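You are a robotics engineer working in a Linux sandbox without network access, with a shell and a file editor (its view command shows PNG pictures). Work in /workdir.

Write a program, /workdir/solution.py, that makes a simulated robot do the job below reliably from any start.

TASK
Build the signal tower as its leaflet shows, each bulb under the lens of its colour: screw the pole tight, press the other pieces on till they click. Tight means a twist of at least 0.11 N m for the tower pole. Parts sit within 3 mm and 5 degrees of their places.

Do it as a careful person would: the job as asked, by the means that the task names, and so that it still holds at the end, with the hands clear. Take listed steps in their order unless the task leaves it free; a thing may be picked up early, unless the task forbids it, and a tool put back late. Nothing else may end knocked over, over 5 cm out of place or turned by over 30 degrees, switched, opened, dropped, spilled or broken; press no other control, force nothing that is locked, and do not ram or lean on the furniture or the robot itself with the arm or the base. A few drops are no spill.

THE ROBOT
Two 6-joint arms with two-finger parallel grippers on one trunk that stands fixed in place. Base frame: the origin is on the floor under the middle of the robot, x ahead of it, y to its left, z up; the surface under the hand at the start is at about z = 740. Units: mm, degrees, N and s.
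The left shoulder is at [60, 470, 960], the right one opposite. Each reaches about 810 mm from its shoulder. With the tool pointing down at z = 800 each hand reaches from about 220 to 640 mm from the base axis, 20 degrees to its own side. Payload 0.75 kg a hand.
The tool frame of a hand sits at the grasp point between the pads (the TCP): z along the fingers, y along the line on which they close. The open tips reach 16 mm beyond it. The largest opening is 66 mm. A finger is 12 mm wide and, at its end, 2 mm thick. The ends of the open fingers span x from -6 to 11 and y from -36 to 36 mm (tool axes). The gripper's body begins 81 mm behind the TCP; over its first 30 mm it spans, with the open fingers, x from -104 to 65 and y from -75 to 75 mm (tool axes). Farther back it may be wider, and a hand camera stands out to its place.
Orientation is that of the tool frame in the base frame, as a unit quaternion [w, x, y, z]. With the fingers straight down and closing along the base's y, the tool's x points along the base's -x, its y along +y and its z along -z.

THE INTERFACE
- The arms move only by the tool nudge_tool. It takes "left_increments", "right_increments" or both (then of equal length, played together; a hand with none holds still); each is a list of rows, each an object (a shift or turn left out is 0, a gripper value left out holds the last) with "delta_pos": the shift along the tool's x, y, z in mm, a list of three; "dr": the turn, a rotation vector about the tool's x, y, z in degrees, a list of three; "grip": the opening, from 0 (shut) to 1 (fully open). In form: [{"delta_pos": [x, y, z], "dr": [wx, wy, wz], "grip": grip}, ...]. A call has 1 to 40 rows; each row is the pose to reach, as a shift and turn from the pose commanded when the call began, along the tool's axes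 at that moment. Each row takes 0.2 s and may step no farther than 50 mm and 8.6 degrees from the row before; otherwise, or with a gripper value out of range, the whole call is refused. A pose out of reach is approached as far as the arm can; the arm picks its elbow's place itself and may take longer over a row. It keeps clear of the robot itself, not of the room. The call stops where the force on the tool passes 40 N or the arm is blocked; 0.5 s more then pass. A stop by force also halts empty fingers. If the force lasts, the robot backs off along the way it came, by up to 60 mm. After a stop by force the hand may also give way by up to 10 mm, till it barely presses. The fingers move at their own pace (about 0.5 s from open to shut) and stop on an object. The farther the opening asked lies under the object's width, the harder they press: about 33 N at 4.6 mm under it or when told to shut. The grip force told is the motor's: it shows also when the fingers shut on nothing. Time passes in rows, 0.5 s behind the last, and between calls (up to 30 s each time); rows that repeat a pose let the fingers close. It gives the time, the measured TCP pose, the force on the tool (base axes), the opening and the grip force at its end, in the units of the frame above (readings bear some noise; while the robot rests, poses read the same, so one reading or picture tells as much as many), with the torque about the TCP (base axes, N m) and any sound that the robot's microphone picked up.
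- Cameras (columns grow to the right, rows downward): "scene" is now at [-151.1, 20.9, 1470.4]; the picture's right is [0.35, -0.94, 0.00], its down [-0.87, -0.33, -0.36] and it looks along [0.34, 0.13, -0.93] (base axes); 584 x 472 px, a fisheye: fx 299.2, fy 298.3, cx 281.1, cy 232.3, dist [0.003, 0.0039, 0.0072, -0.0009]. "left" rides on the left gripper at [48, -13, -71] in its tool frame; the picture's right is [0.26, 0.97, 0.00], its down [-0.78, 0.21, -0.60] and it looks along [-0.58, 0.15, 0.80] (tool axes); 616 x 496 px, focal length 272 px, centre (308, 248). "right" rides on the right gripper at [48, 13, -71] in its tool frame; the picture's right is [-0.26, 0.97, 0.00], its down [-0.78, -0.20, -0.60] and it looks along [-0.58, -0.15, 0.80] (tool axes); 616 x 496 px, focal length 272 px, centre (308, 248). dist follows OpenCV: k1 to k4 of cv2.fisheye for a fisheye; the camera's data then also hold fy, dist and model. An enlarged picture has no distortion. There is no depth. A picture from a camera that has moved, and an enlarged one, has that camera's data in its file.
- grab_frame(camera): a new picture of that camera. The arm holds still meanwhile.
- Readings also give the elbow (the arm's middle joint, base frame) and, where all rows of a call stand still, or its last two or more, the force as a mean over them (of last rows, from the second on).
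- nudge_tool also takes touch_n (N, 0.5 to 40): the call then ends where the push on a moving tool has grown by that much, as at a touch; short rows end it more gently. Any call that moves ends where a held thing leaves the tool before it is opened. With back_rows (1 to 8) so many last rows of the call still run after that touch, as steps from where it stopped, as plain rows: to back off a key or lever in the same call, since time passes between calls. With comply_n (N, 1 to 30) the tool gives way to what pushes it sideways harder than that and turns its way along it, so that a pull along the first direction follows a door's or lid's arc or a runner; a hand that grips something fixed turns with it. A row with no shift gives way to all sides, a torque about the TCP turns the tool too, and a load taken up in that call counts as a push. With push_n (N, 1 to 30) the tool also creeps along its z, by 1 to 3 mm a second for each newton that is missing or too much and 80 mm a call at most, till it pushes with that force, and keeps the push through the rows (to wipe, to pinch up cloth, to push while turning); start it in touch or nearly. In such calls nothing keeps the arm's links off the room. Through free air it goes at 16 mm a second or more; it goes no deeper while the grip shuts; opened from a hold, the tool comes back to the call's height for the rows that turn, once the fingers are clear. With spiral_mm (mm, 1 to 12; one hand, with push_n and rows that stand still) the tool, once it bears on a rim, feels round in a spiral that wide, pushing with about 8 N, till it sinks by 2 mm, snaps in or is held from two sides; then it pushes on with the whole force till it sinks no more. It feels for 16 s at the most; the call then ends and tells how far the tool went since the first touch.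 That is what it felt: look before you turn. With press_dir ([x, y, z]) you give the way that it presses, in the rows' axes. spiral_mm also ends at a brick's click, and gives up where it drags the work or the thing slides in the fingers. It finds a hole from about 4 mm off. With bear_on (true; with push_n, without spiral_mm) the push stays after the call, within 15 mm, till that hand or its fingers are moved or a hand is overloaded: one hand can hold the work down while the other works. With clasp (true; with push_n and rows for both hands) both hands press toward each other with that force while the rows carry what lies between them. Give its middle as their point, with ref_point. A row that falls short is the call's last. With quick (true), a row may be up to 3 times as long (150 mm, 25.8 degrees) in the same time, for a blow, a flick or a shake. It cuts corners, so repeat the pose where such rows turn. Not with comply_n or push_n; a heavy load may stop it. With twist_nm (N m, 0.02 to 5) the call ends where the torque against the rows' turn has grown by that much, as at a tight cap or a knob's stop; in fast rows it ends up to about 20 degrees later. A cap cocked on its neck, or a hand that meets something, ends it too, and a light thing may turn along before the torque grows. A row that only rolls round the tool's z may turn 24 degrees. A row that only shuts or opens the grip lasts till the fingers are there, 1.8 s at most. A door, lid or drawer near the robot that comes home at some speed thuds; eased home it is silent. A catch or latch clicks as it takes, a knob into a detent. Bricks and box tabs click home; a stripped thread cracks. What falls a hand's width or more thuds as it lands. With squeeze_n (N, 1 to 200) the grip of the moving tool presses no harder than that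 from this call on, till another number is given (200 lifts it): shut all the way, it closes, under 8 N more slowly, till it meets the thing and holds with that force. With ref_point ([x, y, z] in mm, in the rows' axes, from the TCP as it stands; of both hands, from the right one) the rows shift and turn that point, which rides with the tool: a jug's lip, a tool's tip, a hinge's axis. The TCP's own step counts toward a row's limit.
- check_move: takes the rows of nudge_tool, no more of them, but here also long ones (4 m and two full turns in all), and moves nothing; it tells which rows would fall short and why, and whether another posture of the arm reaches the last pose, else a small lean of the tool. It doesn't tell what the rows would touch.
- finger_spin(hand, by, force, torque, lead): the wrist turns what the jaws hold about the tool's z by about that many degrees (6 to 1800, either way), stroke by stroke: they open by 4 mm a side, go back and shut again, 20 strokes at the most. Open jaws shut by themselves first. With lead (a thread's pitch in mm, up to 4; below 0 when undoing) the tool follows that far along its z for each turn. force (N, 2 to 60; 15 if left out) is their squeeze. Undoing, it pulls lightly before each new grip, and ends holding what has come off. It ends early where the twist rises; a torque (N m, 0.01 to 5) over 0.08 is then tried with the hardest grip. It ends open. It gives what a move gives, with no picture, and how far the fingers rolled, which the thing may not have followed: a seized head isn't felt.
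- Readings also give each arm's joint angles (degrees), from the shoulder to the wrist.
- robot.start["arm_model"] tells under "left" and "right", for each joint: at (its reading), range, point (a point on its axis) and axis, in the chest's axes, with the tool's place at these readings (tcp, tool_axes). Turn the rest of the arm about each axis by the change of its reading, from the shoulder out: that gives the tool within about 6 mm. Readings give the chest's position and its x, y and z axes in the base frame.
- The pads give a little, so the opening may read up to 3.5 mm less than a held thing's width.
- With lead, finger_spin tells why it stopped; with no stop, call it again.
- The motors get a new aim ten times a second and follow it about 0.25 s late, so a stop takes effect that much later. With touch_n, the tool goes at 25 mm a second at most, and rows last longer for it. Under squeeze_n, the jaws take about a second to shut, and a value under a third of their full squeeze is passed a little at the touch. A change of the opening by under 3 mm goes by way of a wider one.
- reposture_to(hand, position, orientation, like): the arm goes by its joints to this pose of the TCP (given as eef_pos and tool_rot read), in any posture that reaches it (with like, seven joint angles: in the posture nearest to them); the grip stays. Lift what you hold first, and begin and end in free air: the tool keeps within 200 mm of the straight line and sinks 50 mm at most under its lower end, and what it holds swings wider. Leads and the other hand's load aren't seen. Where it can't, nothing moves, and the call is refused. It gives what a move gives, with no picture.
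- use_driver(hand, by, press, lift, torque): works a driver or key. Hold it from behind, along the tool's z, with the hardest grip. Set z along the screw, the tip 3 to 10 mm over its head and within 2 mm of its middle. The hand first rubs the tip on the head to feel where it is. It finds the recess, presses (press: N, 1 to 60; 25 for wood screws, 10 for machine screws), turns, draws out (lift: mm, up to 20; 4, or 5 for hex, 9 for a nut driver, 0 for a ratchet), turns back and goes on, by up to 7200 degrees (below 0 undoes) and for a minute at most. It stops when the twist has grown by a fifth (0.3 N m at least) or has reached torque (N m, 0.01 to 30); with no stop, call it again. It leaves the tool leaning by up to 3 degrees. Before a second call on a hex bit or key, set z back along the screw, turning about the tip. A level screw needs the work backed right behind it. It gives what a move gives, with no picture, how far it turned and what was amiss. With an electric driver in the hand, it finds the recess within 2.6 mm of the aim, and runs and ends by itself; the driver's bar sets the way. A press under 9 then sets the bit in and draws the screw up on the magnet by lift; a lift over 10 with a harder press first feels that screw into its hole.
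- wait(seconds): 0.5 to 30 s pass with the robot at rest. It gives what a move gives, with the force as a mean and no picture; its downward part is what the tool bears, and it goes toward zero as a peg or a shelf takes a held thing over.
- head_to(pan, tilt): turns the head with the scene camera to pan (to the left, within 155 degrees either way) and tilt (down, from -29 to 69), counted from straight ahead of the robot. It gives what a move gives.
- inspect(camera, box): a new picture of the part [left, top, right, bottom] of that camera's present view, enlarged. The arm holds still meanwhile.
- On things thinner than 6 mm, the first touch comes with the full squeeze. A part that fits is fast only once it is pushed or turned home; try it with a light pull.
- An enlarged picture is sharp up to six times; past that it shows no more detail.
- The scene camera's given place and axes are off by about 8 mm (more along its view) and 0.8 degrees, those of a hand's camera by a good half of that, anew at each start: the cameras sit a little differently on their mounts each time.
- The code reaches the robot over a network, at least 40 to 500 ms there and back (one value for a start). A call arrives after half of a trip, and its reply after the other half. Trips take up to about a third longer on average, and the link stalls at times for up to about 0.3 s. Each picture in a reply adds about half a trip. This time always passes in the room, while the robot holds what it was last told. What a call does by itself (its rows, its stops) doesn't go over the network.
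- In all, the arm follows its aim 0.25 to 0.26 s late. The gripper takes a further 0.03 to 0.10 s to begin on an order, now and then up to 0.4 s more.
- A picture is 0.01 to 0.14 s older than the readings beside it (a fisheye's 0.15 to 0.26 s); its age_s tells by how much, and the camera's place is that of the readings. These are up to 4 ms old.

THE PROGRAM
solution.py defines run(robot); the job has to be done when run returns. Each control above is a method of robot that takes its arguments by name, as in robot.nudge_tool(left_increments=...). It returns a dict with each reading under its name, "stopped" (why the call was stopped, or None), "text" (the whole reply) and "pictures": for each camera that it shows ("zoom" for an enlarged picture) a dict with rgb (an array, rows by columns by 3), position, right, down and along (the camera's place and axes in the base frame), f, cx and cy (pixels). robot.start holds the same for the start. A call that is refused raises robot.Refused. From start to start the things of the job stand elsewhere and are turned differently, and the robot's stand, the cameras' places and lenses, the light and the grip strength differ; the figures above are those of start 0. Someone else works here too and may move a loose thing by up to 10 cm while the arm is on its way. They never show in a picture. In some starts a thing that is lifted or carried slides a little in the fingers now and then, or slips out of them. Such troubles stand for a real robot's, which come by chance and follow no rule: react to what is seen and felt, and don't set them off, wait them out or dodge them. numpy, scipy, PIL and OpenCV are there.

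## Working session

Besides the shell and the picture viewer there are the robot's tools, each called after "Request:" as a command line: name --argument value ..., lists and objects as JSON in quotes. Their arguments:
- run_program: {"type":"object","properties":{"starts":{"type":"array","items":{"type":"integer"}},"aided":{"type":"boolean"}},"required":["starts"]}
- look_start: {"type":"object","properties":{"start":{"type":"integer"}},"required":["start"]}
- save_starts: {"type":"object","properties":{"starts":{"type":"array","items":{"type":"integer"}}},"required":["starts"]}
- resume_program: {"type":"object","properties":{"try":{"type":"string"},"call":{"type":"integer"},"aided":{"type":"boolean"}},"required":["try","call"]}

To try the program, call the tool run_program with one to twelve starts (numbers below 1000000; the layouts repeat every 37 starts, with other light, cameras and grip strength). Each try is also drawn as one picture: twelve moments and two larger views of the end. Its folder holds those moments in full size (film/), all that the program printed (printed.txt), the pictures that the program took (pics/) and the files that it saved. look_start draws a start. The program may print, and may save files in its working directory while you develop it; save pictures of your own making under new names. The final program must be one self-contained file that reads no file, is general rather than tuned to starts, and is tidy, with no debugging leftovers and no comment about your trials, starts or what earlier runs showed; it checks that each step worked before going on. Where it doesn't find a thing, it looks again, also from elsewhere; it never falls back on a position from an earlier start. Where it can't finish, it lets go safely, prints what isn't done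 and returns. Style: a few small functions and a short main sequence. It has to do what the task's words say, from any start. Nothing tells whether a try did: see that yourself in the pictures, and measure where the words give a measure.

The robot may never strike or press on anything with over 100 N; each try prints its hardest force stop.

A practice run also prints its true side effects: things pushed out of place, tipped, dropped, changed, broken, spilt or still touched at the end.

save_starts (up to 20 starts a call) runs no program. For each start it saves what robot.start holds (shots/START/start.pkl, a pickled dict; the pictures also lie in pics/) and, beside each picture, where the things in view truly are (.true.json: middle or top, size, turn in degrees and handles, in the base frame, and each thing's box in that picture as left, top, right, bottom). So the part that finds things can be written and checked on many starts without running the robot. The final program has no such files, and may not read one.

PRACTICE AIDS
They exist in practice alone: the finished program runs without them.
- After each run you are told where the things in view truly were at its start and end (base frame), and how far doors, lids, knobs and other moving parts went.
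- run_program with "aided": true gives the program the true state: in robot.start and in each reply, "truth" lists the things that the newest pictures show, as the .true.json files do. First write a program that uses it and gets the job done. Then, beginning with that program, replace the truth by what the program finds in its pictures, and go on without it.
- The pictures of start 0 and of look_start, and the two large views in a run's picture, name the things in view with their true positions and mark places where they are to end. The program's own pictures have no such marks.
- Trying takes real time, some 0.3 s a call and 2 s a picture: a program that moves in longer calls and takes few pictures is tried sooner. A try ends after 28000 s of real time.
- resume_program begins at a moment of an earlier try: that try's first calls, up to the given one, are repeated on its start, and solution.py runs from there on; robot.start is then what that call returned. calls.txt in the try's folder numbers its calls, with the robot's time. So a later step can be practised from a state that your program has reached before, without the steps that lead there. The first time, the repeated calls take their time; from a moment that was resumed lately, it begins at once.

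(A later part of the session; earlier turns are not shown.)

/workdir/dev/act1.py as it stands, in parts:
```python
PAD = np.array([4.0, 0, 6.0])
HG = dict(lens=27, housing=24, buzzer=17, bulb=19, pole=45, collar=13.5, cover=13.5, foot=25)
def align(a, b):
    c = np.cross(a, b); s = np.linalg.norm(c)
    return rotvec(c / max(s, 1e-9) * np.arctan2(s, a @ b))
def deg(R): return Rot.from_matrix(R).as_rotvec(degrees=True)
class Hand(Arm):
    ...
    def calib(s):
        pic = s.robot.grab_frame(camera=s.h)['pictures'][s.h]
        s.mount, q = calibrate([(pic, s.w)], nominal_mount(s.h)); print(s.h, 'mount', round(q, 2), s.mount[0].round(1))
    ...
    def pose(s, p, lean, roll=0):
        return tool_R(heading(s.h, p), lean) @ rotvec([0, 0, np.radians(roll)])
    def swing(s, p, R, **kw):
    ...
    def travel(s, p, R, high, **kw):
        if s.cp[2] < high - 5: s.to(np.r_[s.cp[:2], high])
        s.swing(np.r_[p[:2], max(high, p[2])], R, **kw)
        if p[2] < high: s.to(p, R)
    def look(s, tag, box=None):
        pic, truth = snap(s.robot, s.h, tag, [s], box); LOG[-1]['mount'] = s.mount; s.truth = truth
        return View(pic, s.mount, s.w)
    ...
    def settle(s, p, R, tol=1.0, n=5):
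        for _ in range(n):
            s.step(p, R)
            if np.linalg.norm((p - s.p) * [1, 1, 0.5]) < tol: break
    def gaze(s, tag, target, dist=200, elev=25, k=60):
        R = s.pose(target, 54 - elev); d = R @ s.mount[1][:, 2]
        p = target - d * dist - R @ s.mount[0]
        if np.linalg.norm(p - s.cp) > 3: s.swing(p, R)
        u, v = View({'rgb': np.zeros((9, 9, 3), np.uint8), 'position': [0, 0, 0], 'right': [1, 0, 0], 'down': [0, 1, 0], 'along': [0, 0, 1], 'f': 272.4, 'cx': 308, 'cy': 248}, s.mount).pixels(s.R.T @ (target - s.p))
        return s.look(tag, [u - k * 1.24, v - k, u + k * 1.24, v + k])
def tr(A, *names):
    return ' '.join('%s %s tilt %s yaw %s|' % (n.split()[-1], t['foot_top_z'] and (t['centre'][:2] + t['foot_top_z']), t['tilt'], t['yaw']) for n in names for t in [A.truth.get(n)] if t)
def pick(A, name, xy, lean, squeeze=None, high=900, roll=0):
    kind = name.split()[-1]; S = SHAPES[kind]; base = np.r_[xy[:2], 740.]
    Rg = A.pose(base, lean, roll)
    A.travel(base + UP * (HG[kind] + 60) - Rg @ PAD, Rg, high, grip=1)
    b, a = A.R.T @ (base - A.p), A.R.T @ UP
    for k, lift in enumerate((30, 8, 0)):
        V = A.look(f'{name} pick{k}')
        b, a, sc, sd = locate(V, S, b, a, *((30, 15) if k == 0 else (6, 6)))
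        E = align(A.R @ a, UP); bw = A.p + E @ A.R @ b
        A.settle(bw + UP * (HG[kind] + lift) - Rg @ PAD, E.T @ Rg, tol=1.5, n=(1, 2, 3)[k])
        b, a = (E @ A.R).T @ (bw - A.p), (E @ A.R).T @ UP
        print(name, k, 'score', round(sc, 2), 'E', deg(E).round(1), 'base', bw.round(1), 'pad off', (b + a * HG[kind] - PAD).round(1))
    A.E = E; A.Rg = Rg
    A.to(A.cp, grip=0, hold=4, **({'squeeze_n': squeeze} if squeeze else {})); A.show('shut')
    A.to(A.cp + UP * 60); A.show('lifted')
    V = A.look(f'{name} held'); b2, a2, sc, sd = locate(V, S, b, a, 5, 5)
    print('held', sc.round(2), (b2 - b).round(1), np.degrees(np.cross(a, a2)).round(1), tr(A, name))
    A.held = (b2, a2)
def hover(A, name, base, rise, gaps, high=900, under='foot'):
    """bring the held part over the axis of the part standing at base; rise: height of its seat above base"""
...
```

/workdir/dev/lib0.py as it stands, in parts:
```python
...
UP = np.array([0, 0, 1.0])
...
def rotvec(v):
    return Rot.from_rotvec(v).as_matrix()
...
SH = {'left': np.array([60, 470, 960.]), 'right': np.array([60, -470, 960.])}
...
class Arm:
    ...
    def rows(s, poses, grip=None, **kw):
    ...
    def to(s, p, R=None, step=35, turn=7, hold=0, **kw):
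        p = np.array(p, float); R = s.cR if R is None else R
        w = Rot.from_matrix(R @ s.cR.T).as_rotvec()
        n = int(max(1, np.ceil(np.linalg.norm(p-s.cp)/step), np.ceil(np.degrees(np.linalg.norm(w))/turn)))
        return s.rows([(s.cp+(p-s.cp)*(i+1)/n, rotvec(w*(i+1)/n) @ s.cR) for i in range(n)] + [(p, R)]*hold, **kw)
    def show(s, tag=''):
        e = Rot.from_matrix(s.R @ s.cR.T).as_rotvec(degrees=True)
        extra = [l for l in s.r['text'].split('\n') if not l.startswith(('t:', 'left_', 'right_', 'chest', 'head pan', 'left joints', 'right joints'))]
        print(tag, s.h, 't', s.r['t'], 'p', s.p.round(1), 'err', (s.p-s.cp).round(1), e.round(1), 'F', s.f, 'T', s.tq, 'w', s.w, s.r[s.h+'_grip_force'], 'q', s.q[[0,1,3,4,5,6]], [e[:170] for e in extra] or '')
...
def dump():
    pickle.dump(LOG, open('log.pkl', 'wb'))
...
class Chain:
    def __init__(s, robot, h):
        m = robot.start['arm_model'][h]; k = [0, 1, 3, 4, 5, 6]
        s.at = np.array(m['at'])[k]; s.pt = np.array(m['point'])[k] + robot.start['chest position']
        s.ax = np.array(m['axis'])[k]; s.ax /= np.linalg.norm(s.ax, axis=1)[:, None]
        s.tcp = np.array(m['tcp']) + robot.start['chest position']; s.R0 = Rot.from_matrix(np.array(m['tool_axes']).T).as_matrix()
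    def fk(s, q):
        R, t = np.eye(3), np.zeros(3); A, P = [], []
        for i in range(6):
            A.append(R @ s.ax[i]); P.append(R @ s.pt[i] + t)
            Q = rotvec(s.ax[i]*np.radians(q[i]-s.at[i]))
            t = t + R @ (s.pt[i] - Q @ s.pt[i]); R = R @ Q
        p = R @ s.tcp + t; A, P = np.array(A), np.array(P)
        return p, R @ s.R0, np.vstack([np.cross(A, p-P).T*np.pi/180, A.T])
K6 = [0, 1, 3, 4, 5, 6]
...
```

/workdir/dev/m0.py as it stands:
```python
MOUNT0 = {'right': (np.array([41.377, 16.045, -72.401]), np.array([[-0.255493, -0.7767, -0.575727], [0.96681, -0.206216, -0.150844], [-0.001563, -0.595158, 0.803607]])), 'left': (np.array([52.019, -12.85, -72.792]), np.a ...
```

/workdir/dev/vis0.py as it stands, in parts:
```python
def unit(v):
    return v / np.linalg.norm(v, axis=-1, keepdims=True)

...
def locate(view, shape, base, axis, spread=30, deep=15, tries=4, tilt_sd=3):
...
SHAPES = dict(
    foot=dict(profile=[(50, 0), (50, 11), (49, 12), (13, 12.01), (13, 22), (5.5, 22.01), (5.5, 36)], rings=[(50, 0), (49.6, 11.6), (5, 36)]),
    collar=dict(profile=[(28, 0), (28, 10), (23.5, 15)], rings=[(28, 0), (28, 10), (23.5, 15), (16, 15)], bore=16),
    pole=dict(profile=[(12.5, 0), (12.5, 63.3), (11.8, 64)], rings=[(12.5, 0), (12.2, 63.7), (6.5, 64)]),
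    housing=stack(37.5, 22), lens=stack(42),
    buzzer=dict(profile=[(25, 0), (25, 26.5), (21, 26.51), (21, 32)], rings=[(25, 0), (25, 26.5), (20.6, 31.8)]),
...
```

View /workdir/pics/a.png

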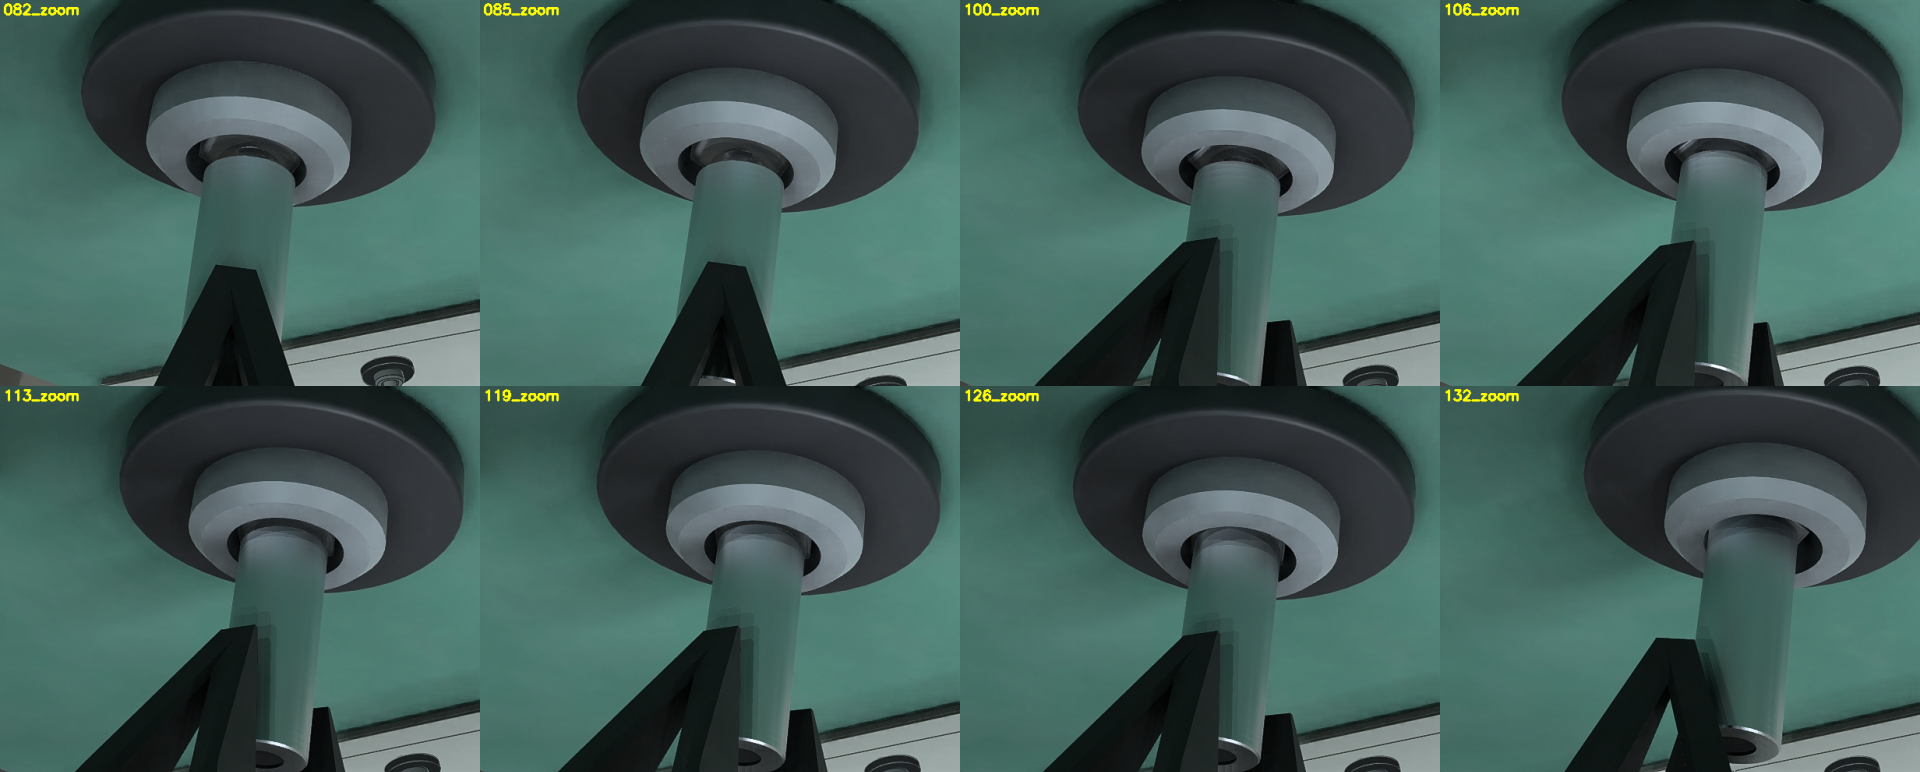

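```bash
cd /workdir; sed -n 24,42p runs/011_start0/calls.txt | tr '\n' ';'
cat > dev/e7.py <<'E'
def run(robot):
    L, R = Hand(robot, 'left'), Hand(robot, 'right')
    for A in (L, R): A.mount = MOUNT0[A.h]
    try:
        seen = np.array([429.3, -81.1, 745.6]); E = rotvec(np.radians([-2.5, -3.8, 0])); Rt = E @ R.R
        b, a = Rt.T @ (seen - R.p), Rt.T @ UP; hb, ha = PAD - a * 13.5, a
        def where(tag):
            nonlocal b, a, hb, ha
            V = R.look(tag); hb, ha, hsc, _ = locate(V, SHAPES['collar'], hb, ha, 4, 4); V.bodies = [(SHAPES['collar'], hb, ha)]
            b, a, sc, _ = locate(V, SHAPES['foot'], b, a, 8, 8); E = align(R.R @ a, UP); off = E @ R.R @ (hb - b)
            print(tag, hsc.round(2), sc.round(2), off.round(1), deg(align(UP, E @ R.R @ ha)).round(1), tr(R, 'foot collar', 'tower foot')); return off
        off = where('start')
        for k in range(4):
            R.to(R.cp + UP * 22); off = where('up')
            R.settle(R.p - off * [1, 1, 0] + UP * (15 - off[2]), R.R, tol=0.7, n=6); off = where('centred')
            out = unit((R.p - SH['right']) * [1, 1, 0])
            R.to(R.cp - UP * 45 - out * 12, step=5); R.show('pressed'); where('pressed')
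            R.to(R.cp + UP * 45 + out * 12); 
    finally:
        dump()
E
cat dev/lib0.py dev/vis0.py dev/act1.py dev/m0.py dev/e7.py > solution.py
```

```text
24 26.0 s nudge_tool;25 27.5 s nudge_tool;26 28.7 s nudge_tool;27 28.9 s grab_frame;28 30.4 s nudge_tool;29 30.6 s grab_frame;30 32.1 s nudge_tool;31 32.2 s grab_frame;32 36.1 s nudge_tool;33 36.2 s inspect;34 44.5 s nudge_tool;35 44.7 s inspect;36 47.2 s nudge_tool;37 47.3 s inspect;38 49.5 s nudge_tool;39 50.7 s nudge_tool;40 51.9 s nudge_tool;41 52.1 s inspect;42 53.2 s nudge_tool;
```

Request:
resume_program --try "011_start0" --call 35 --aided true

```text
start 0: the program ran to its end; ended at 93 s after 44 calls; force stops 2, the hardest at 52 N; side effects: tower collar is still touched; picture: runs/013_start0/film.png
truly, at the start (base frame, mm): foot collar middle [464.0, -174.0, 747.0], turned -175.0 degrees; tower pole middle [478.0, -255.0, 772.0], turned 47.0 degrees; terminal housing middle [476.0, 74.0, 765.0], turned -47.0 degrees; green bulb middle [308.0, -198.0, 754.0], turned -117.0 degrees; green lens middle [299.0, 83.0, 767.0], turned -170.0 degrees; amber bulb middle [359.0, 260.0, 754.0], turned -138.0 degrees; amber lens middle [279.0, -32.0, 767.0], turned 15.0 degrees; red bulb middle [381.0, 139.0, 754.0], turned -112.0 degrees; red lens middle [289.0, -313.0, 767.0], turned 15.0 degrees; tower buzzer middle [433.0, -333.0, 756.0], turned 148.0 degrees; top cover middle [296.0, 224.0, 748.0], turned -97.0 degrees; tower foot middle [430.0, -75.0, 758.0], turned -90.0 degrees; clamp plate middle [680.0, 355.0, 744.0], turned 0.0 degrees; signal tower leaflet middle [690.0, -135.0, 873.0], turned -91.0 degrees
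truly, at the end (base frame, mm): foot collar middle [440.0, -67.0, 803.0], turned -165.0 degrees; tower pole middle [478.0, -255.0, 772.0], turned 47.0 degrees; terminal housing middle [476.0, 74.0, 765.0], turned -47.0 degrees; green bulb middle [308.0, -198.0, 754.0], turned -117.0 degrees; green lens middle [299.0, 83.0, 767.0], turned -170.0 degrees; amber bulb middle [359.0, 260.0, 754.0], turned -138.0 degrees; amber lens middle [279.0, -32.0, 767.0], turned 15.0 degrees; red bulb middle [381.0, 139.0, 754.0], turned -112.0 degrees; red lens middle [289.0, -313.0, 767.0], turned 15.0 degrees; tower buzzer middle [433.0, -333.0, 756.0], turned 148.0 degrees; top cover middle [296.0, 224.0, 748.0], turned -97.0 degrees; tower foot middle [430.0, -75.0, 758.0], turned -90.0 degrees; signal tower leaflet middle [690.0, -135.0, 873.0], turned -91.0 degrees
ped in row 10 (right hand): the force on the tool passed its limit at 52 N (the readings are from after the stop); the commanded pose is now the measured one']
pressed 0.64 0.78 [ 1.2  1.5 13.7] [-0.2 -1.4  0. ] collar [431.0, -74.0, 754.0, 769.0] tilt 0 yaw -164.0| foot [430.0, -75.0, 740.0, 776.0] tilt 0 yaw -90.0|
up 0.58 0.2 [ 1.1 11.8 28.2] [ 0.  -1.8  0. ] collar [437.0, -69.0, 800.0, 818.0] tilt 2 yaw -165.0| foot [430.0, -75.0, 740.0, 776.0] tilt 0 yaw -90.0|
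centred 0.58 0.23 [ 4.9  4.8 27.5] [-0.4 -2.7  0. ] collar [435.0, -82.0, 786.0, 804.0] tilt 2 yaw -165.0| foot [430.0, -75.0, 740.0, 776.0] tilt 0 yaw -90.0|
pressed right t 64.9 p [433.5 -89.2 783.3] err [1.5 2.3 5.8] [ 0.2 -0.3 -0.2] F [8.6 8.1 8.2] T [-0.19  0.39  0.11] w 54.8 32.3 q [44.  49.1 66.4  4.8 65.6 -6.1] ['stops so far: 1, the hardest at 52 N']
pressed 0.68 0.27 [ 3.8 -6.2 32.7] [ 1.6 -2.3  0. ] collar [431.0, -86.0, 764.0, 779.0] tilt 0 yaw -164.0| foot [430.0, -75.0, 740.0, 776.0] tilt 0 yaw -90.0|
up 0.58 0.26 [ 1.9  0.5 43.7] [ 1.1 -2.6  0. ] collar [435.0, -82.0, 805.0, 823.0] tilt 2 yaw -165.0| foot [430.0, -75.0, 740.0, 776.0] tilt 0 yaw -90.0|
centred 0.61 0.74 [ 3.4 -8.3 35.5] [-1.6 -1.5  0. ] collar [434.0, -83.0, 775.0, 792.0] tilt 2 yaw -165.0| foot [430.0, -75.0, 740.0, 776.0] tilt 0 yaw -90.0|
pressed right t 77.7 p [438.5 -86.1 776.9] err [10.1  8.9 28.2] [ 2.1 -2.1 -0.1] F [ 2.3  2.  20.4] T [-0.25  0.34  0.1 ] w 55.5 33.0 q [43.7 50.5 64.8  5.  65.3 -6.6] ['stops so far: 1, the hardest at 52 N']
pressed 0.44 0.3 [  6.5 -12.3  29. ] [0.6 0.5 0. ] collar [435.0, -84.0, 757.0, 782.0] tilt 9 yaw -162.0| foot [430.0, -75.0, 740.0, 776.0] tilt 0 yaw -90.0|
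up 0.53 0.4 [ -1.6 -13.9  35.1] [2.7 5.1 0. ] collar [431.0, -89.0, 776.0, 802.0] tilt 9 yaw -163.0| foot [430.0, -75.0, 740.0, 776.0] tilt 0 yaw -90.0|
centred 0.61 0.29 [ 3.  -4.1 36.9] [4.4 5.1 0. ] collar [431.0, -75.0, 753.0, 780.0] tilt 9 yaw -163.0| foot [430.0, -75.0, 740.0, 776.0] tilt 0 yaw -90.0|
pressed right t 91.0 p [436.1 -75.9 773.9] err [0. 0. 0.] [0. 0. 0.] F [-6.4 -6.7 -0.4] T [ 0.2  -0.27 -0.02] w 55.5 32.7 q [44.6 53.5 59.5  5.  69.4 -3.8] ['stops so far: 2, the hardest at 52 N', 'stopped in row 10 (right hand): the force on the tool passed its limit at 46 N (the readings are from after the stop); the commanded pose is now the measured one']
pressed 0.61 0.23 [ 4.2 -5.6 34. ] [5.3 5.1 0. ] collar [433.0, -74.0, 753.0, 779.0] tilt 9 yaw -164.0| foot [430.0, -75.0, 740.0, 776.0] tilt 0 yaw -90.0|
```

```bash
cd /workdir; cut -c1-420 runs/013_start0/printed.txt | head -5; python3 - <<'E'
import pickle
L=pickle.load(open('runs/013_start0/log.pkl','rb'))
for e in L:
    if e['tag']=='move' and any(w in e['text'].lower() for w in ('click','sound','heard')): print(e['text'])
E
```

```text
start 0.67 0.79 [ 1.2  2.5 14.9] [-0.2  0.3  0. ] collar [431.0, -72.0, 755.0, 771.0] tilt 0 yaw -165.0| foot [430.0, -75.0, 740.0, 776.0] tilt 0 yaw -90.0|
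up 0.66 0.8 [-2.4 -1.4 17.6] [-1.5 -0.1  0. ] collar [428.0, -76.0, 757.0, 775.0] tilt 2 yaw -165.0| foot [430.0, -75.0, 740.0, 776.0] tilt 0 yaw -90.0|
centred 0.65 0.78 [-0.2  0.  14.3] [-1.3 -0.5  0. ] collar [430.0, -75.0, 754.0, 771.0] tilt 2 yaw -165.0| foot [430.0, -75.0, 740.0, 776.0] tilt 0 yaw -90.0|
pressed right t 55.5 p [433.5 -76.9 773.8] err [0. 0. 0.] [0. 0. 0.] F [-7.2 -6.6  0.2] T [ 0.28 -0.27  0.  ] w 54.8 33.1 q [44.8 52.  62.7  4.8 66.5 -5.2] ['stops so far: 1, the hardest at 52 N', 'stopped in row 10 (right hand): the force on the tool passed its limit at 52 N (the readings are from after the stop); the commanded pose is now the measured one']
pressed 0.64 0.78 [ 1.2  1.5 13.7] [-0.2 -1.4  0. ] collar [431.0, -74.0, 754.0, 769.0] tilt 0 yaw -164.0| foot [430.0, -75.0, 740.0, 776.0] tilt 0 yaw -90.0|
```

```bash
cd /workdir; cat > /tmp/s.py <<'E'
import sys; exec(open('dev/lib0.py').read())
class Rb: start=pickle.load(open('shots/0/start.pkl','rb'))
C=Chain(Rb,'right')
def show(q,err,rot,f,tq):
    J=C.fk(np.array(q))[2]; d=-np.linalg.solve(J,np.r_[err,rot]); 
    print('c-q',d.round(2),'tau(F)',(-(J[:3].T@np.array(f))*180/np.pi/1000).round(2),'tauT',(-J[3:].T@np.array(tq)).round(2))
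show([43.7,50.5,64.8,5.,65.3,-6.6],[10.1,8.9,28.2],[2.1,-2.1,-.1],[2.3,2,20.4],[-.25,.34,.1])
show([44.8,51.6,62.4,4.6,72.8,-3.7],[-10.8,-10.9,-49.5],[-3.8,3.9,.1],[6,6.5,-21.4],[.27,-.14,-.05])
show([34.7,41.7,77.2,2.6,64.4,-2.7],[-4.5,-.9,-17.7],[-1,1.8,.5],[-.4,-.1,-6],[.24,-.21,-.01])
show([34.8,45.3,78.7,2.6,57,-2.7],[-.1,1.9,3.8],[.2,0,.2],[-10.9,-6.6,2.4],[.17,-.27,-.01])
show([44.,49.1,66.4,4.8,65.6,-6.1],[1.5,2.3,5.8],[.2,-.3,-.2],[8.6,8.1,8.2],[-.19,.39,.11])
E
python3 /tmp/s.py
```

```text
c-q [ 0.08  2.16  1.67 -0.04 -0.86 -0.07] tau(F) [ 0.13 11.55  6.49 -0.29  0.56  0.  ] tauT [-0.1  -0.42 -0.42 -0.01 -0.43  0.07]
c-q [ 0.03 -5.82  0.79 -0.03 -0.42  0.11] tau(F) [-0.06 -9.6  -2.54  0.17  2.26 -0.  ] tauT [ 0.05  0.29  0.29 -0.11  0.29 -0.02]
c-q [-0.14 -2.33  0.55 -0.2  -0.28  0.45] tau(F) [-0.08 -3.03 -1.64  0.02 -0.01 -0.  ] tauT [ 0.01  0.31  0.31 -0.07  0.31  0.01]
c-q [-0.12  0.32  0.22 -0.18 -0.43  0.17] tau(F) [-0.5  -1.32 -4.08 -0.09 -2.55  0.  ] tauT [0.01 0.32 0.32 0.01 0.32 0.  ]
c-q [-0.09  0.29  0.67  0.09 -0.57 -0.37] tau(F) [ 0.26  6.46  6.07 -0.16  2.33 -0.  ] tauT [-0.11 -0.41 -0.41 -0.07 -0.42  0.08]
```

```bash
cd /workdir; python3 - <<'E'
s=open('dev/act1.py').read()
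s=s.replace("PAD = np.array([4.0, 0, 6.0])","PAD = np.array([1.0, 0, 4.0])").replace("HG = dict(lens=27, housing=24, buzzer=17, bulb=19, pole=45, collar=13.5, cover=13.5, foot=25)","HG = dict(lens=27, housing=24, buzzer=19, bulb=19, pole=48, collar=15, cover=15, foot=29)")
s+='''
KP = np.array([43, 265, 227, 78, 37, 10.4])
def bend(A, force):
    J = A.chain.fk(A.q[K6])[2]
    return J @ np.degrees(J[:3].T @ force * 180 / np.pi / 1000 / KP)
def lean_on(A, drop, f0, f1, rate=3, hold=1, **kw):
    p, R = A.cp, A.cR; n = int(np.ceil(abs(drop) / rate)); poses = [(p - UP * drop * (i + 1) / n, R) for i in range(n)]; p = p - UP * drop
    d = bend(A, -UP * (f1 - f0)); n = int(np.ceil(abs(f1 - f0) / (3 if f1 > f0 else 8)))
    poses += [(p + d[:3] * t, rotvec(np.radians(d[3:] * t)) @ R) for t in np.arange(1, n + 1) / n]
    return A.rows(poses + poses[-1:] * hold, **kw)
def relax(A, **kw):
    A.to(A.p + UP * 4, A.R, step=12, turn=2, **kw)
'''
open('dev/act1.py','w').write(s)
s=open('dev/vis0.py').read()
s=s.replace("foot=dict(profile=[(50, 0), (50, 11), (49, 12), (13, 12.01), (13, 22), (5.5, 22.01), (5.5, 36)], rings=[(50, 0), (49.6, 11.6), (5, 36)])","foot=dict(profile=[(50, 0), (50, 13), (49, 14), (13, 14.01), (13, 24), (5.5, 24.01), (5.5, 36)], rings=[(50, 0), (49.6, 13.6), (5, 36)])")
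open('dev/vis0.py','w').write(s)
s=open('dev/lib0.py').read()
s=s.replace("if not l.startswith(('t:', 'left_', 'right_', 'chest', 'head pan', 'left joints', 'right joints'))]","if not l.startswith(('t:', 'left_', 'right_', 'chest', 'head pan', 'left joints', 'right joints', 'stops so far'))]")
open('dev/lib0.py','w').write(s)
E
cat > dev/e8.py <<'E'
def park(A):
    p = np.array([300, 330 * A.sgn, 1060]); A.travel(p, A.pose(p, 10), max(A.cp[2], 1000), grip=1)
def sight(A, site, lean, tag='foot'):
    A.travel(site + UP * 75, A.pose(site, lean), 900, grip=1)
    b, a, sc, sd = locate(A.look(tag), SHAPES['foot'], A.R.T @ (site - A.p), A.R.T @ UP)
    E = align(A.R @ a, UP); seen = A.p + E @ A.R @ b; print('foot', sc.round(2), seen.round(1), deg(E).round(1), tr(A, 'tower foot')); return seen, E
def run(robot):
    L, R = Hand(robot, 'left'), Hand(robot, 'right')
    T = {t['name']: np.array(t['centre']) for t in robot.start['truth']}
    try:
        robot.head_to(pan=0, tilt=55)
        for A in (L, R): park(A); A.calib()
        site = np.array([395, -5, 740.])
        pick(R, 'tower foot', T['tower foot'], 0, lift=0)
        goal = np.r_[site[:2], R.p[2]]; Rg = R.E.T @ R.pose(site, 0); R.to(R.cp + UP * 15)
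        R.to(R.cp + goal - R.p, Rg, step=8); R.show('dragged')
        for k in range(3):
            if np.linalg.norm((goal - R.p)[:2]) < 8: break
            R.to(R.cp + (goal - R.p) * [1, 1, 0], step=8); R.show('dragged')
        relax(R); R.show('relaxed'); R.to(R.cp, grip=1, hold=2); R.show('open')
        seen, E = sight(R, site, 0); site = np.r_[R.truth['tower foot']['centre'][:2], 740]
        side = lambda tag, z, *names: (L.gaze(tag, site + UP * z, 300, 30, 45), print(tag, tr(L, *names, 'tower foot')))
        pick(R, 'foot collar', T['foot collar'], 0)
        hover(R, 'foot collar', seen, 14, [45, 28, 14])
        lean_on(R, 14, 0, 10); R.show('p10'); side('collar', 25, 'foot collar')
        lean_on(R, 0, 10, 22); R.show('p22'); side('collar', 25, 'foot collar')
        relax(R); R.show('relaxed'); R.to(R.cp, grip=1, hold=2); R.show('open'); R.to(R.cp + UP * 80); side('collar done', 25, 'foot collar')
        pick(R, 'tower pole', T['tower pole'], 0)
        seen = hover(R, 'tower pole', seen, 36, [45, 20, 4])
        lean_on(R, 9, 0, 4); R.show('p4'); side('pole', 35, 'tower pole')
        relax(R)
        p = np.array([300, 170, 930]); L.swing(p, L.pose(p, 20))
        side = lambda tag, z, *names: (L.gaze(tag, site + UP * z, 360, 30, 40), print(tag, tr(L, *names, 'tower foot')))
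        def roll(by, step=24, **kw):
            n = int(np.ceil(abs(by) / step))
            return R.rows([(R.cp, R.cR @ rotvec([0, 0, np.radians(by * (i + 1) / n)])) for i in range(n)], **kw)
        for k in range(9):
            r = roll(135 - R.q[6], 15, twist_nm=0.1); R.show('turned')
            side('turned', 35, 'tower pole', 'foot collar')
            if r['stopped']: break
            R.to(np.r_[R.p[:2], R.cp[2]], grip=0.65, hold=1)
            roll(-135 - R.q[6])
            R.to(R.cp, grip=0, hold=3); R.show('shut')
    finally:
        dump()
E
sed -i 's/def pick(A, name, xy, lean, squeeze=None, high=900, roll=0):/def pick(A, name, xy, lean, squeeze=None, high=900, roll=0, lift=60):\n    rise = lift/; s/^    A.to(A.cp + UP \* 60); A.show(.lifted.)/    if not rise: return\n    A.to(A.cp + UP * rise)/' dev/act1.py; cat dev/lib0.py dev/vis0.py dev/act1.py dev/e8.py > solution.py; python3 -c "import ast;ast.parse(open('solution.py').read())"; grep -n "rise" dev/act1.py | head
```

```text
64:    rise = lift
78:    if not rise: return
79:    A.to(A.cp + UP * rise)
83:def hover(A, name, base, rise, gaps, high=900, under='foot'):
84:    """bring the held part over the axis of the part standing at base; rise: height of its seat above base"""
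88:    A.travel(base + UP * (rise + gaps[0]) - Rg @ hb, E.T @ Rg, high)
96:        print(name, 'hover', k, 'sc', hsc.round(2), sc.round(2), 'sd', sd.round(2), 'E', deg(E).round(1), 'base', bw.round(1), 'off', (E @ A.R @ (hb - b) - UP * rise).round(1), 'tilt', deg(align(UP, E @ A.R @ ha)).round(1), tr(A, name, 'tower foot'))
99:        A.settle(bw + UP * (rise + gap_) - Rg @ hb, E.T @ Rg, tol=1.0, n=1 if k == 0 else 3)
```

Request:
run_program --starts '[0]' --aided true

```text
start 0: the program ran to its end; ended at 172 s after 121 calls; force stops 0; side effects: tower pole is still touched; picture: runs/014_start0/film.png
truly, at the start (base frame, mm): foot collar middle [464.0, -174.0, 747.0], turned -175.0 degrees; tower pole middle [478.0, -255.0, 772.0], turned 47.0 degrees; terminal housing middle [476.0, 74.0, 765.0], turned -47.0 degrees; green bulb middle [308.0, -198.0, 754.0], turned -117.0 degrees; green lens middle [299.0, 83.0, 767.0], turned -170.0 degrees; amber bulb middle [359.0, 260.0, 754.0], turned -138.0 degrees; amber lens middle [279.0, -32.0, 767.0], turned 15.0 degrees; red bulb middle [381.0, 139.0, 754.0], turned -112.0 degrees; red lens middle [289.0, -313.0, 767.0], turned 15.0 degrees; tower buzzer middle [433.0, -333.0, 756.0], turned 148.0 degrees; top cover middle [296.0, 224.0, 748.0], turned -97.0 degrees; tower foot middle [430.0, -75.0, 758.0], turned -90.0 degrees; clamp plate middle [680.0, 355.0, 744.0], turned 0.0 degrees; signal tower leaflet middle [690.0, -135.0, 873.0], turned -91.0 degrees
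truly, at the end (base frame, mm): foot collar middle [380.0, -23.0, 762.0], turned 23.0 degrees; tower pole middle [383.0, -22.0, 796.0], turned 117.0 degrees; terminal housing middle [476.0, 74.0, 765.0], turned -47.0 degrees; green bulb middle [308.0, -198.0, 754.0], turned -117.0 degrees; green lens middle [299.0, 83.0, 767.0], turned -170.0 degrees; amber bulb middle [359.0, 260.0, 754.0], turned -138.0 degrees; amber lens middle [279.0, -32.0, 767.0], turned 15.0 degrees; red bulb middle [381.0, 139.0, 754.0], turned -112.0 degrees; red lens middle [289.0, -313.0, 767.0], turned 15.0 degrees; tower buzzer middle [433.0, -333.0, 756.0], turned 148.0 degrees; top cover middle [296.0, 224.0, 748.0], turned -97.0 degrees; tower foot middle [383.0, -22.0, 758.0], turned 105.0 degrees; signal tower leaflet middle [690.0, -135.0, 873.0], turned -91.0 degrees
2 -14.1 826.3] err [-0.5 -0.9 -4.3] [-0.5  0.3  0.7] F [-1.8 -3.5  0.6] T [0.13 0.21 0.01] w 23.5 33.5 q [ 52.4  53.8  48.4   4.4  79.6 134.2] 
turned pole [391.0, -8.0, 769.0, 833.0] tilt 0 yaw 116.0| collar [392.0, -9.0, 754.0, 769.0] tilt 0 yaw -166.0| foot [391.0, -8.0, 740.0, 776.0] tilt 0 yaw -85.0|
shut right t 131.1 p [391.8 -14.6 823.3] err [-0.4 -0.5 -7.3] [-0.5  0.5 -0.1] F [-3.7 -3.5  0.2] T [ 0.02 -0.14 -0.02] w 23.7 33.1 q [  52.4   53.8   49.     4.4   79.1 -134.8] 
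turned right t 136.2 p [392.1 -17.  822.5] err [-0.1 -2.9 -8.1] [-1.   0.6  0.5] F [5.4 5.1 0.7] T [-0.12  0.32  0.03] w 23.7 32.6 q [ 52.2  53.8  49.2   4.3  79.3 134.3] 
turned pole [391.0, -11.0, 767.0, 832.0] tilt 1 yaw -154.0| collar [392.0, -12.0, 754.0, 770.0] tilt 1 yaw -171.0| foot [391.0, -11.0, 740.0, 777.0] tilt 1 yaw -90.0|
shut right t 142.2 p [389.8 -18.8 816.5] err [ -2.3  -1.8 -14.1] [-1.2  0.8 -0. ] F [ 2.8  5.1 -0.7] T [ 0.08  0.08 -0.05] w 23.7 33.2 q [  52.3   53.7   50.6    4.4   78.3 -135.1] 
turned right t 147.4 p [390.9 -20.6 817.2] err [ -1.2  -3.6 -13.4] [-1.5  0.8  0.6] F [ 7.7  8.1 -0.1] T [-0.17  0.33  0.06] w 23.7 32.8 q [ 52.2  53.7  50.5   4.2  78.7 134.3] 
turned pole [390.0, -13.0, 767.0, 833.0] tilt 2 yaw -65.0| collar [390.0, -15.0, 754.0, 772.0] tilt 2 yaw 155.0| foot [390.0, -14.0, 739.0, 780.0] tilt 2 yaw -124.0|
shut right t 153.5 p [387.6 -23.  811.9] err [ -3.3  -2.4 -18.7] [-1.5  1.2 -0. ] F [ 4.4  6.6 -2.7] T [ 0.39 -0.01 -0.05] w 23.7 33.2 q [  52.2   53.1   52.6    4.4   77.3 -135.1] 
turned right t 158.8 p [389.8 -27.9 810.8] err [ -1.1  -7.3 -19.8] [-2.1  1.3  0.4] F [12.6 12.6 -0.2] T [-0.33  0.18  0.04] w 23.6 33.7 q [ 51.8  53.   53.    4.1  77.6 134.3] 
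turned pole [389.0, -20.0, 765.0, 829.0] tilt 0 yaw 24.0| collar [390.0, -23.0, 754.0, 769.0] tilt 0 yaw 133.0| foot [388.0, -21.0, 740.0, 777.0] tilt 0 yaw -146.0|
shut right t 165.0 p [387.1 -29.9 813.1] err [ -2.7  -2.  -17.5] [-1.4  0.9 -0. ] F [-0.2  1.4 -2. ] T [ 0.35 -0.01 -0.04] w 23.5 33.0 q [  51.9   51.3   55.9    4.3   75.7 -134.7] 
turned right t 171.7 p [384.2 -29.2 813.1] err [0. 0. 0.] [0. 0. 0.] F [-6.6 -9.1 -0.1] T [ 0.32 -0.22 -0.05] w 23.5 32.6 q [ 52.1  51.3  56.    4.5  75.8 134.1] ['stopped in row 18 (right hand): the torque grew by the amount asked; the commanded pose is now the measured one']
turned pole [383.0, -22.0, 764.0, 829.0] tilt 1 yaw 117.0| collar [380.0, -23.0, 754.0, 770.0] tilt 1 yaw 23.0| foot [383.0, -22.0, 740.0, 777.0] tilt 1 yaw 105.0|
```

```bash
cd /workdir; cut -c1-300 runs/014_start0/printed.txt | grep -v -E "^(tower|foot) (foot|collar|pole) [012] " | head -36
```

```text
left mount 0.97 [ 51.9 -12.9 -72.7]
right mount 0.99 [ 41.4  16.1 -72.3]
shut right t 20.7 p [430.8 -80.3 775.3] err [ 0.4  0.7 -1.9] [-0.   0.   0.2] F [3.6 5.  1.9] T [-0.16  0.13  0.02] w 25.8 33.6 q [44.8 50.8 64.8  4.9 65.5 -4.2] 
dragged right t 24.4 p [395.1  -9.3 782.8] err [-1.1 -5.4 -9.3] [-1.   0.8 -0. ] F [-14.4 -18.9  -6.4] T [ 0.27 -0.16  0.  ] w 25.8 32.5 q [52.4 58.6 47.5  4.6 75.6 -3. ] 
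relaxed right t 25.2 p [394.3 -10.1 779.7] err [-0.8 -0.8 -7.1] [-0.5  0.3  0. ] F [-5.7 -8.1 -4.8] T [ 0.26 -0.04 -0.07] w 25.8 33.0 q [52.5 59.1 47.2  4.4 76.  -2.9] 
open right t 26.7 p [393.3 -12.  777.4] err [-1.8 -2.7 -9.4] [-1.   0.5 -0.1] F [ 2.1  3.2 -1.7] T [-0.26  0.17  0.02] w 65.7 0.0 q [52.5 59.4 47.1  4.4 76.4 -2.9] 
foot 0.78 [391.1 -14.4 742.6] [-1.4 -3.8  0. ] foot [392.0, -7.0, 740.0, 776.0] tilt 0 yaw -83.0|
shut right t 43.8 p [ 463.7 -180.2  761.6] err [0.2 2.3 3.4] [ 0.2 -0.3  0.3] F [-9.2 -5.7  1.4] T [ 0.14 -0.3   0.  ] w 54.9 33.3 q [34.7 44.2 80.8  2.9 55.2 -3.2] 
held 0.54 [-3.1  0.8  0.1] [ 0.3 -0.4  0. ] collar [462.0, -179.0, 777.0, 796.0] tilt 3 yaw 178.0|
foot collar hover 0 sc 0.64 0.82 sd [0.26 0.4  0.6  1.37 1.06] E [-1.6 -3.8  0. ] base [391.  -14.6 743.6] off [ 3.  3. 50.] tilt [ 0.5 -2.4  0. ] collar [394.0, -4.0, 802.0, 818.0] tilt 1 yaw -164.0| foot [392.0, -7.0, 740.0, 776.0] tilt 0 yaw -83.0|
foot collar hover 1 sc 0.61 0.74 sd [0.2  0.23 0.47 0.71 1.19] E [-1.8 -4.5  0. ] base [392.1 -14.3 744.2] off [-1.7 -1.8 25.8] tilt [-0.7 -0.8  0. ] collar [390.0, -9.0, 778.0, 795.0] tilt 2 yaw -164.0| foot [392.0, -7.0, 740.0, 776.0] tilt 0 yaw -83.0|
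foot collar hover 2 sc 0.64 0.74 sd [0.18 0.18 0.36 0.5  0.7 ] E [-2. -4.  0.] base [392.  -13.8 744.3] off [ 0.5  0.7 12.7] tilt [0.2 0.4 0. ] collar [392.0, -6.0, 764.0, 781.0] tilt 2 yaw -164.0| foot [392.0, -7.0, 740.0, 776.0] tilt 0 yaw -83.0|
p10 right t 59.6 p [392.3 -14.2 777.3] err [ 6.5  7.2 19.8] [ 1.9 -1.6  0.2] F [ 1.3  0.8 15.2] T [ 0.12 -0.01  0.01] w 53.6 33.0 q [52.3 56.4 53.   4.7 71.1 -3.9] 
collar collar [393.0, -5.0, 754.0, 769.0] tilt 0 yaw -164.0| foot [392.0, -7.0, 740.0, 776.0] tilt 0 yaw -83.0|
p22 right t 64.4 p [392.3 -14.3 777.2] err [11.7 14.5 38.3] [ 3.5 -2.9  0.3] F [ -8.6 -10.9  22.8] T [ 0.41 -0.3   0.03] w 53.6 32.3 q [52.4 56.6 52.7  4.6 71.5 -3.9] 
collar collar [393.0, -5.0, 754.0, 769.0] tilt 0 yaw -164.0| foot [392.0, -7.0, 740.0, 776.0] tilt 0 yaw -83.0|
relaxed right t 66.2 p [391.9 -14.8 777.3] err [-0.4 -0.5 -3.9] [-0.2  0.2  0. ] F [5.1 7.7 1.2] T [ 0.04 -0.02 -0.02] w 53.6 32.7 q [52.3 56.5 52.9  4.6 71.5 -3.9] 
open right t 67.6 p [392.1 -15.9 777.3] err [-0.2 -1.6 -3.9] [-0.3  0.1  0. ] F [-3.9 -3.4 -0.4] T [ 0.29 -0.15 -0.06] w 66.0 0.1 q [52.3 56.5 52.9  4.5 71.7 -3.9] 
collar done collar [392.0, -6.0, 754.0, 769.0] tilt 0 yaw -164.0| foot [392.0, -7.0, 740.0, 776.0] tilt 0 yaw -83.0|
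shut right t 83.0 p [ 478.6 -258.1  793.8] err [1.3 2.9 4.7] [ 0.5 -0.4  0.4] F [-6.9 -2.   2.5] T [ 0.15 -0.24 -0.05] w 23.7 32.7 q [25.  37.3 87.2  5.1 57.7 -5.3] 
held 0.72 [-1.3 -0.3 -0.9] [ 0.  -0.6 -0. ] pole [472.0, -260.0, 779.0, 844.0] tilt 3 yaw 47.0|
tower pole hover 0 sc 0.77 0.79 sd [0.26 0.23 0.72 0.86 1.38] E [-1.7 -3.8  0. ] base [390.3 -14.3 745.2] off [ 3.6  0.7 49. ] tilt [ 1.3 -0.6  0. ] pole [393.0, -8.0, 824.0, 889.0] tilt 2 yaw 73.0| foot [392.0, -7.0, 740.0, 776.0] tilt 0 yaw -83.0|
tower pole hover 1 sc 0.75 0.81 sd [0.38 0.41 0.73 1.63 2.08] E [-1.9 -4.1  0. ] base [391.1 -14.2 744.8] off [-0.4  0.1 19.8] tilt [ 0.2 -0.3  0. ] pole [390.0, -7.0, 796.0, 860.0] tilt 1 yaw 73.0| foot [392.0, -7.0, 740.0, 776.0] tilt 0 yaw -83.0|
tower pole hover 2 sc 0.8 0.82 sd [0.37 0.36 0.71 1.47 2.01] E [-1.8 -4.2  0. ] base [391.4 -14.  744.6] off [-0.1 -0.4 -1.6] tilt [-0.2 -0.1  0. ] pole [391.0, -7.0, 774.0, 839.0] tilt 1 yaw 73.0| foot [392.0, -7.0, 740.0, 776.0] tilt 0 yaw -83.0|
p4 right t 97.0 p [393.1 -13.2 826.6] err [4.1 1.3 2.5] [ 0.4 -0.7 -0.1] F [-6.  -7.3 -0.2] T [ 0.28 -0.42  0.  ] w 23.4 33.5 q [52.4 53.5 49.1  4.4 78.8 -3.3] 
pole pole [392.0, -7.0, 771.0, 835.0] tilt 0 yaw 72.0| foot [392.0, -7.0, 740.0, 776.0] tilt 0 yaw -83.0|
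turned right t 102.9 p [393.  -13.  828.7] err [-0.1  0.2 -1.9] [-0.2  0.1  0.8] F [4.5 7.6 1.3] T [-0.26  0.19  0.04] w 23.4 33.0 q [ 52.4  53.6  48.4   4.4  79.4 134.4] 
turned pole [392.0, -7.0, 773.0, 837.0] tilt 1 yaw -65.0| collar [392.0, -7.0, 754.0, 769.0] tilt 0 yaw -164.0| foot [392.0, -7.0, 740.0, 776.0] tilt 0 yaw -83.0|
shut right t 110.4 p [393.2 -13.6 828.3] err [ 0.2 -0.6 -2.3] [-0.5  0.1  0. ] F [-3.8 -5.5  0.3] T [0.16 0.   0.  ] w 23.5 33.0 q [  52.4   53.6   48.4    4.1   79.5 -134.5] 
turned right t 114.7 p [392.7 -13.2 827.4] err [-0.3 -0.2 -3.2] [-0.3  0.3  0.6] F [2.3 3.2 2. ] T [-0.16  0.47  0.05] w 23.8 32.8 q [ 52.4  53.7  48.5   4.4  79.4 134.1] 
turned pole [392.0, -8.0, 770.0, 834.0] tilt 0 yaw 25.0| collar [393.0, -8.0, 754.0, 769.0] tilt 0 yaw -165.0| foot [392.0, -8.0, 740.0, 776.0] tilt 0 yaw -84.0|
shut right t 120.9 p [393.  -13.6 827.4] err [ 0.3 -0.4 -3.2] [-0.5  0.2 -0.1] F [-5.  -5.9 -0.8] T [ 0.22 -0.11 -0.07] w 23.5 32.7 q [  52.4   53.7   48.4    4.2   79.5 -134.8] 
turned right t 125.2 p [392.2 -14.1 826.3] err [-0.5 -0.9 -4.3] [-0.5  0.3  0.7] F [-1.8 -3.5  0.6] T [0.13 0.21 0.01] w 23.5 33.5 q [ 52.4  53.8  48.4   4.4  79.6 134.2] 
turned pole [391.0, -8.0, 769.0, 833.0] tilt 0 yaw 116.0| collar [392.0, -9.0, 754.0, 769.0] tilt 0 yaw -166.0| foot [391.0, -8.0, 740.0, 776.0] tilt 0 yaw -85.0|
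shut right t 131.1 p [391.8 -14.6 823.3] err [-0.4 -0.5 -7.3] [-0.5  0.5 -0.1] F [-3.7 -3.5  0.2] T [ 0.02 -0.14 -0.02] w 23.7 33.1 q [  52.4   53.8   49.     4.4   79.1 -134.8] 
turned right t 136.2 p [392.1 -17.  822.5] err [-0.1 -2.9 -8.1] [-1.   0.6  0.5] F [5.4 5.1 0.7] T [-0.12  0.32  0.03] w 23.7 32.6 q [ 52.2  53.8  49.2   4.3  79.3 134.3] 
```

```bash
cd /workdir; grep -n -E " 9[5-9]\.[0-9] s" runs/014_start0/calls.txt | tr '\n' ';'
cat >> dev/act1.py <<'E'
def offset(p, R, d): return p + d[:3], rotvec(np.radians(d[3:])) @ R
def rollz(a): return rotvec([0, 0, np.radians(a)])
E
cat > dev/e7.py <<'E'
def run(robot):
    L, R = Hand(robot, 'left'), Hand(robot, 'right')
    for A in (L, R): A.mount = MOUNT0[A.h]
    R.chain = Chain(type('X', (), {'start': ARM0}), 'right')
    R.cp = R.p - [4.1, 1.3, 2.5]; R.cR = rotvec(np.radians([-.4, .7, .1])) @ R.R
    try:
        site = np.array([392, -7, 740.]); relax(R)
        p = np.array([300, 170, 930]); L.swing(p, L.pose(p, 20))
        side = lambda tag, z, *names: (L.gaze(tag, site + UP * z, 360, 30, 40), print(tag, tr(L, *names, 'tower foot')))
        p0, R0 = R.p.copy(), R.R @ rollz(-R.q[6]); at = R.q[6]
        def stroke(a0, a1, step, force, twist):
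            d = bend(R, -UP * force); R.rows([offset(p0, R0 @ rollz(a0), d * t) for t in (.25, .5, .75, 1, 1, 1)], grip=0)
            r = R.rows([offset(p0, R0 @ rollz(a), d) for a in np.linspace(a0, a1, int(np.ceil(abs(a1 - a0) / step)) + 1)[1:]], twist_nm=twist); R.show('turned')
            side('', 35, 'tower pole', 'foot collar')
            R.to(p0 + UP * 3, R0 @ rollz(R.q[6]), step=8, hold=1); return r['stopped']
        def back():
            R.to(R.cp, grip=.65, hold=1); R.rows([(p0 + UP * 3, R0 @ rollz(a)) for a in np.linspace(R.q[6], -135, 14)[1:]]); R.to(R.cp, grip=0, hold=3); R.show('shut')
        for k in range(9):
            stop = stroke(at, 135, 15, 12, 0.15); back(); at = -135
            if stop: break
        for twist in (0.15, 0.25, 0.4, 0.6, 0.9):
            stroke(R.q[6], R.q[6] + 60, 2, 25, twist)
    finally:
        dump()
E
python3 - <<'E'
import pickle
st=pickle.load(open('/workdir/shots/0/start.pkl','rb'))
open('/workdir/dev/m0.py','a').write('ARM0 = '+repr({'arm_model':st['arm_model'],'chest position':st['chest position']})+'\n')
E
cat dev/lib0.py dev/vis0.py dev/act1.py dev/m0.py dev/e7.py > solution.py; python3 -c "exec(open('solution.py').read())"
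```

```text
84:84 97.0 s nudge_tool;85:85 97.8 s nudge_tool;86:86 98.0 s inspect;87:87 98.9 s nudge_tool;
```

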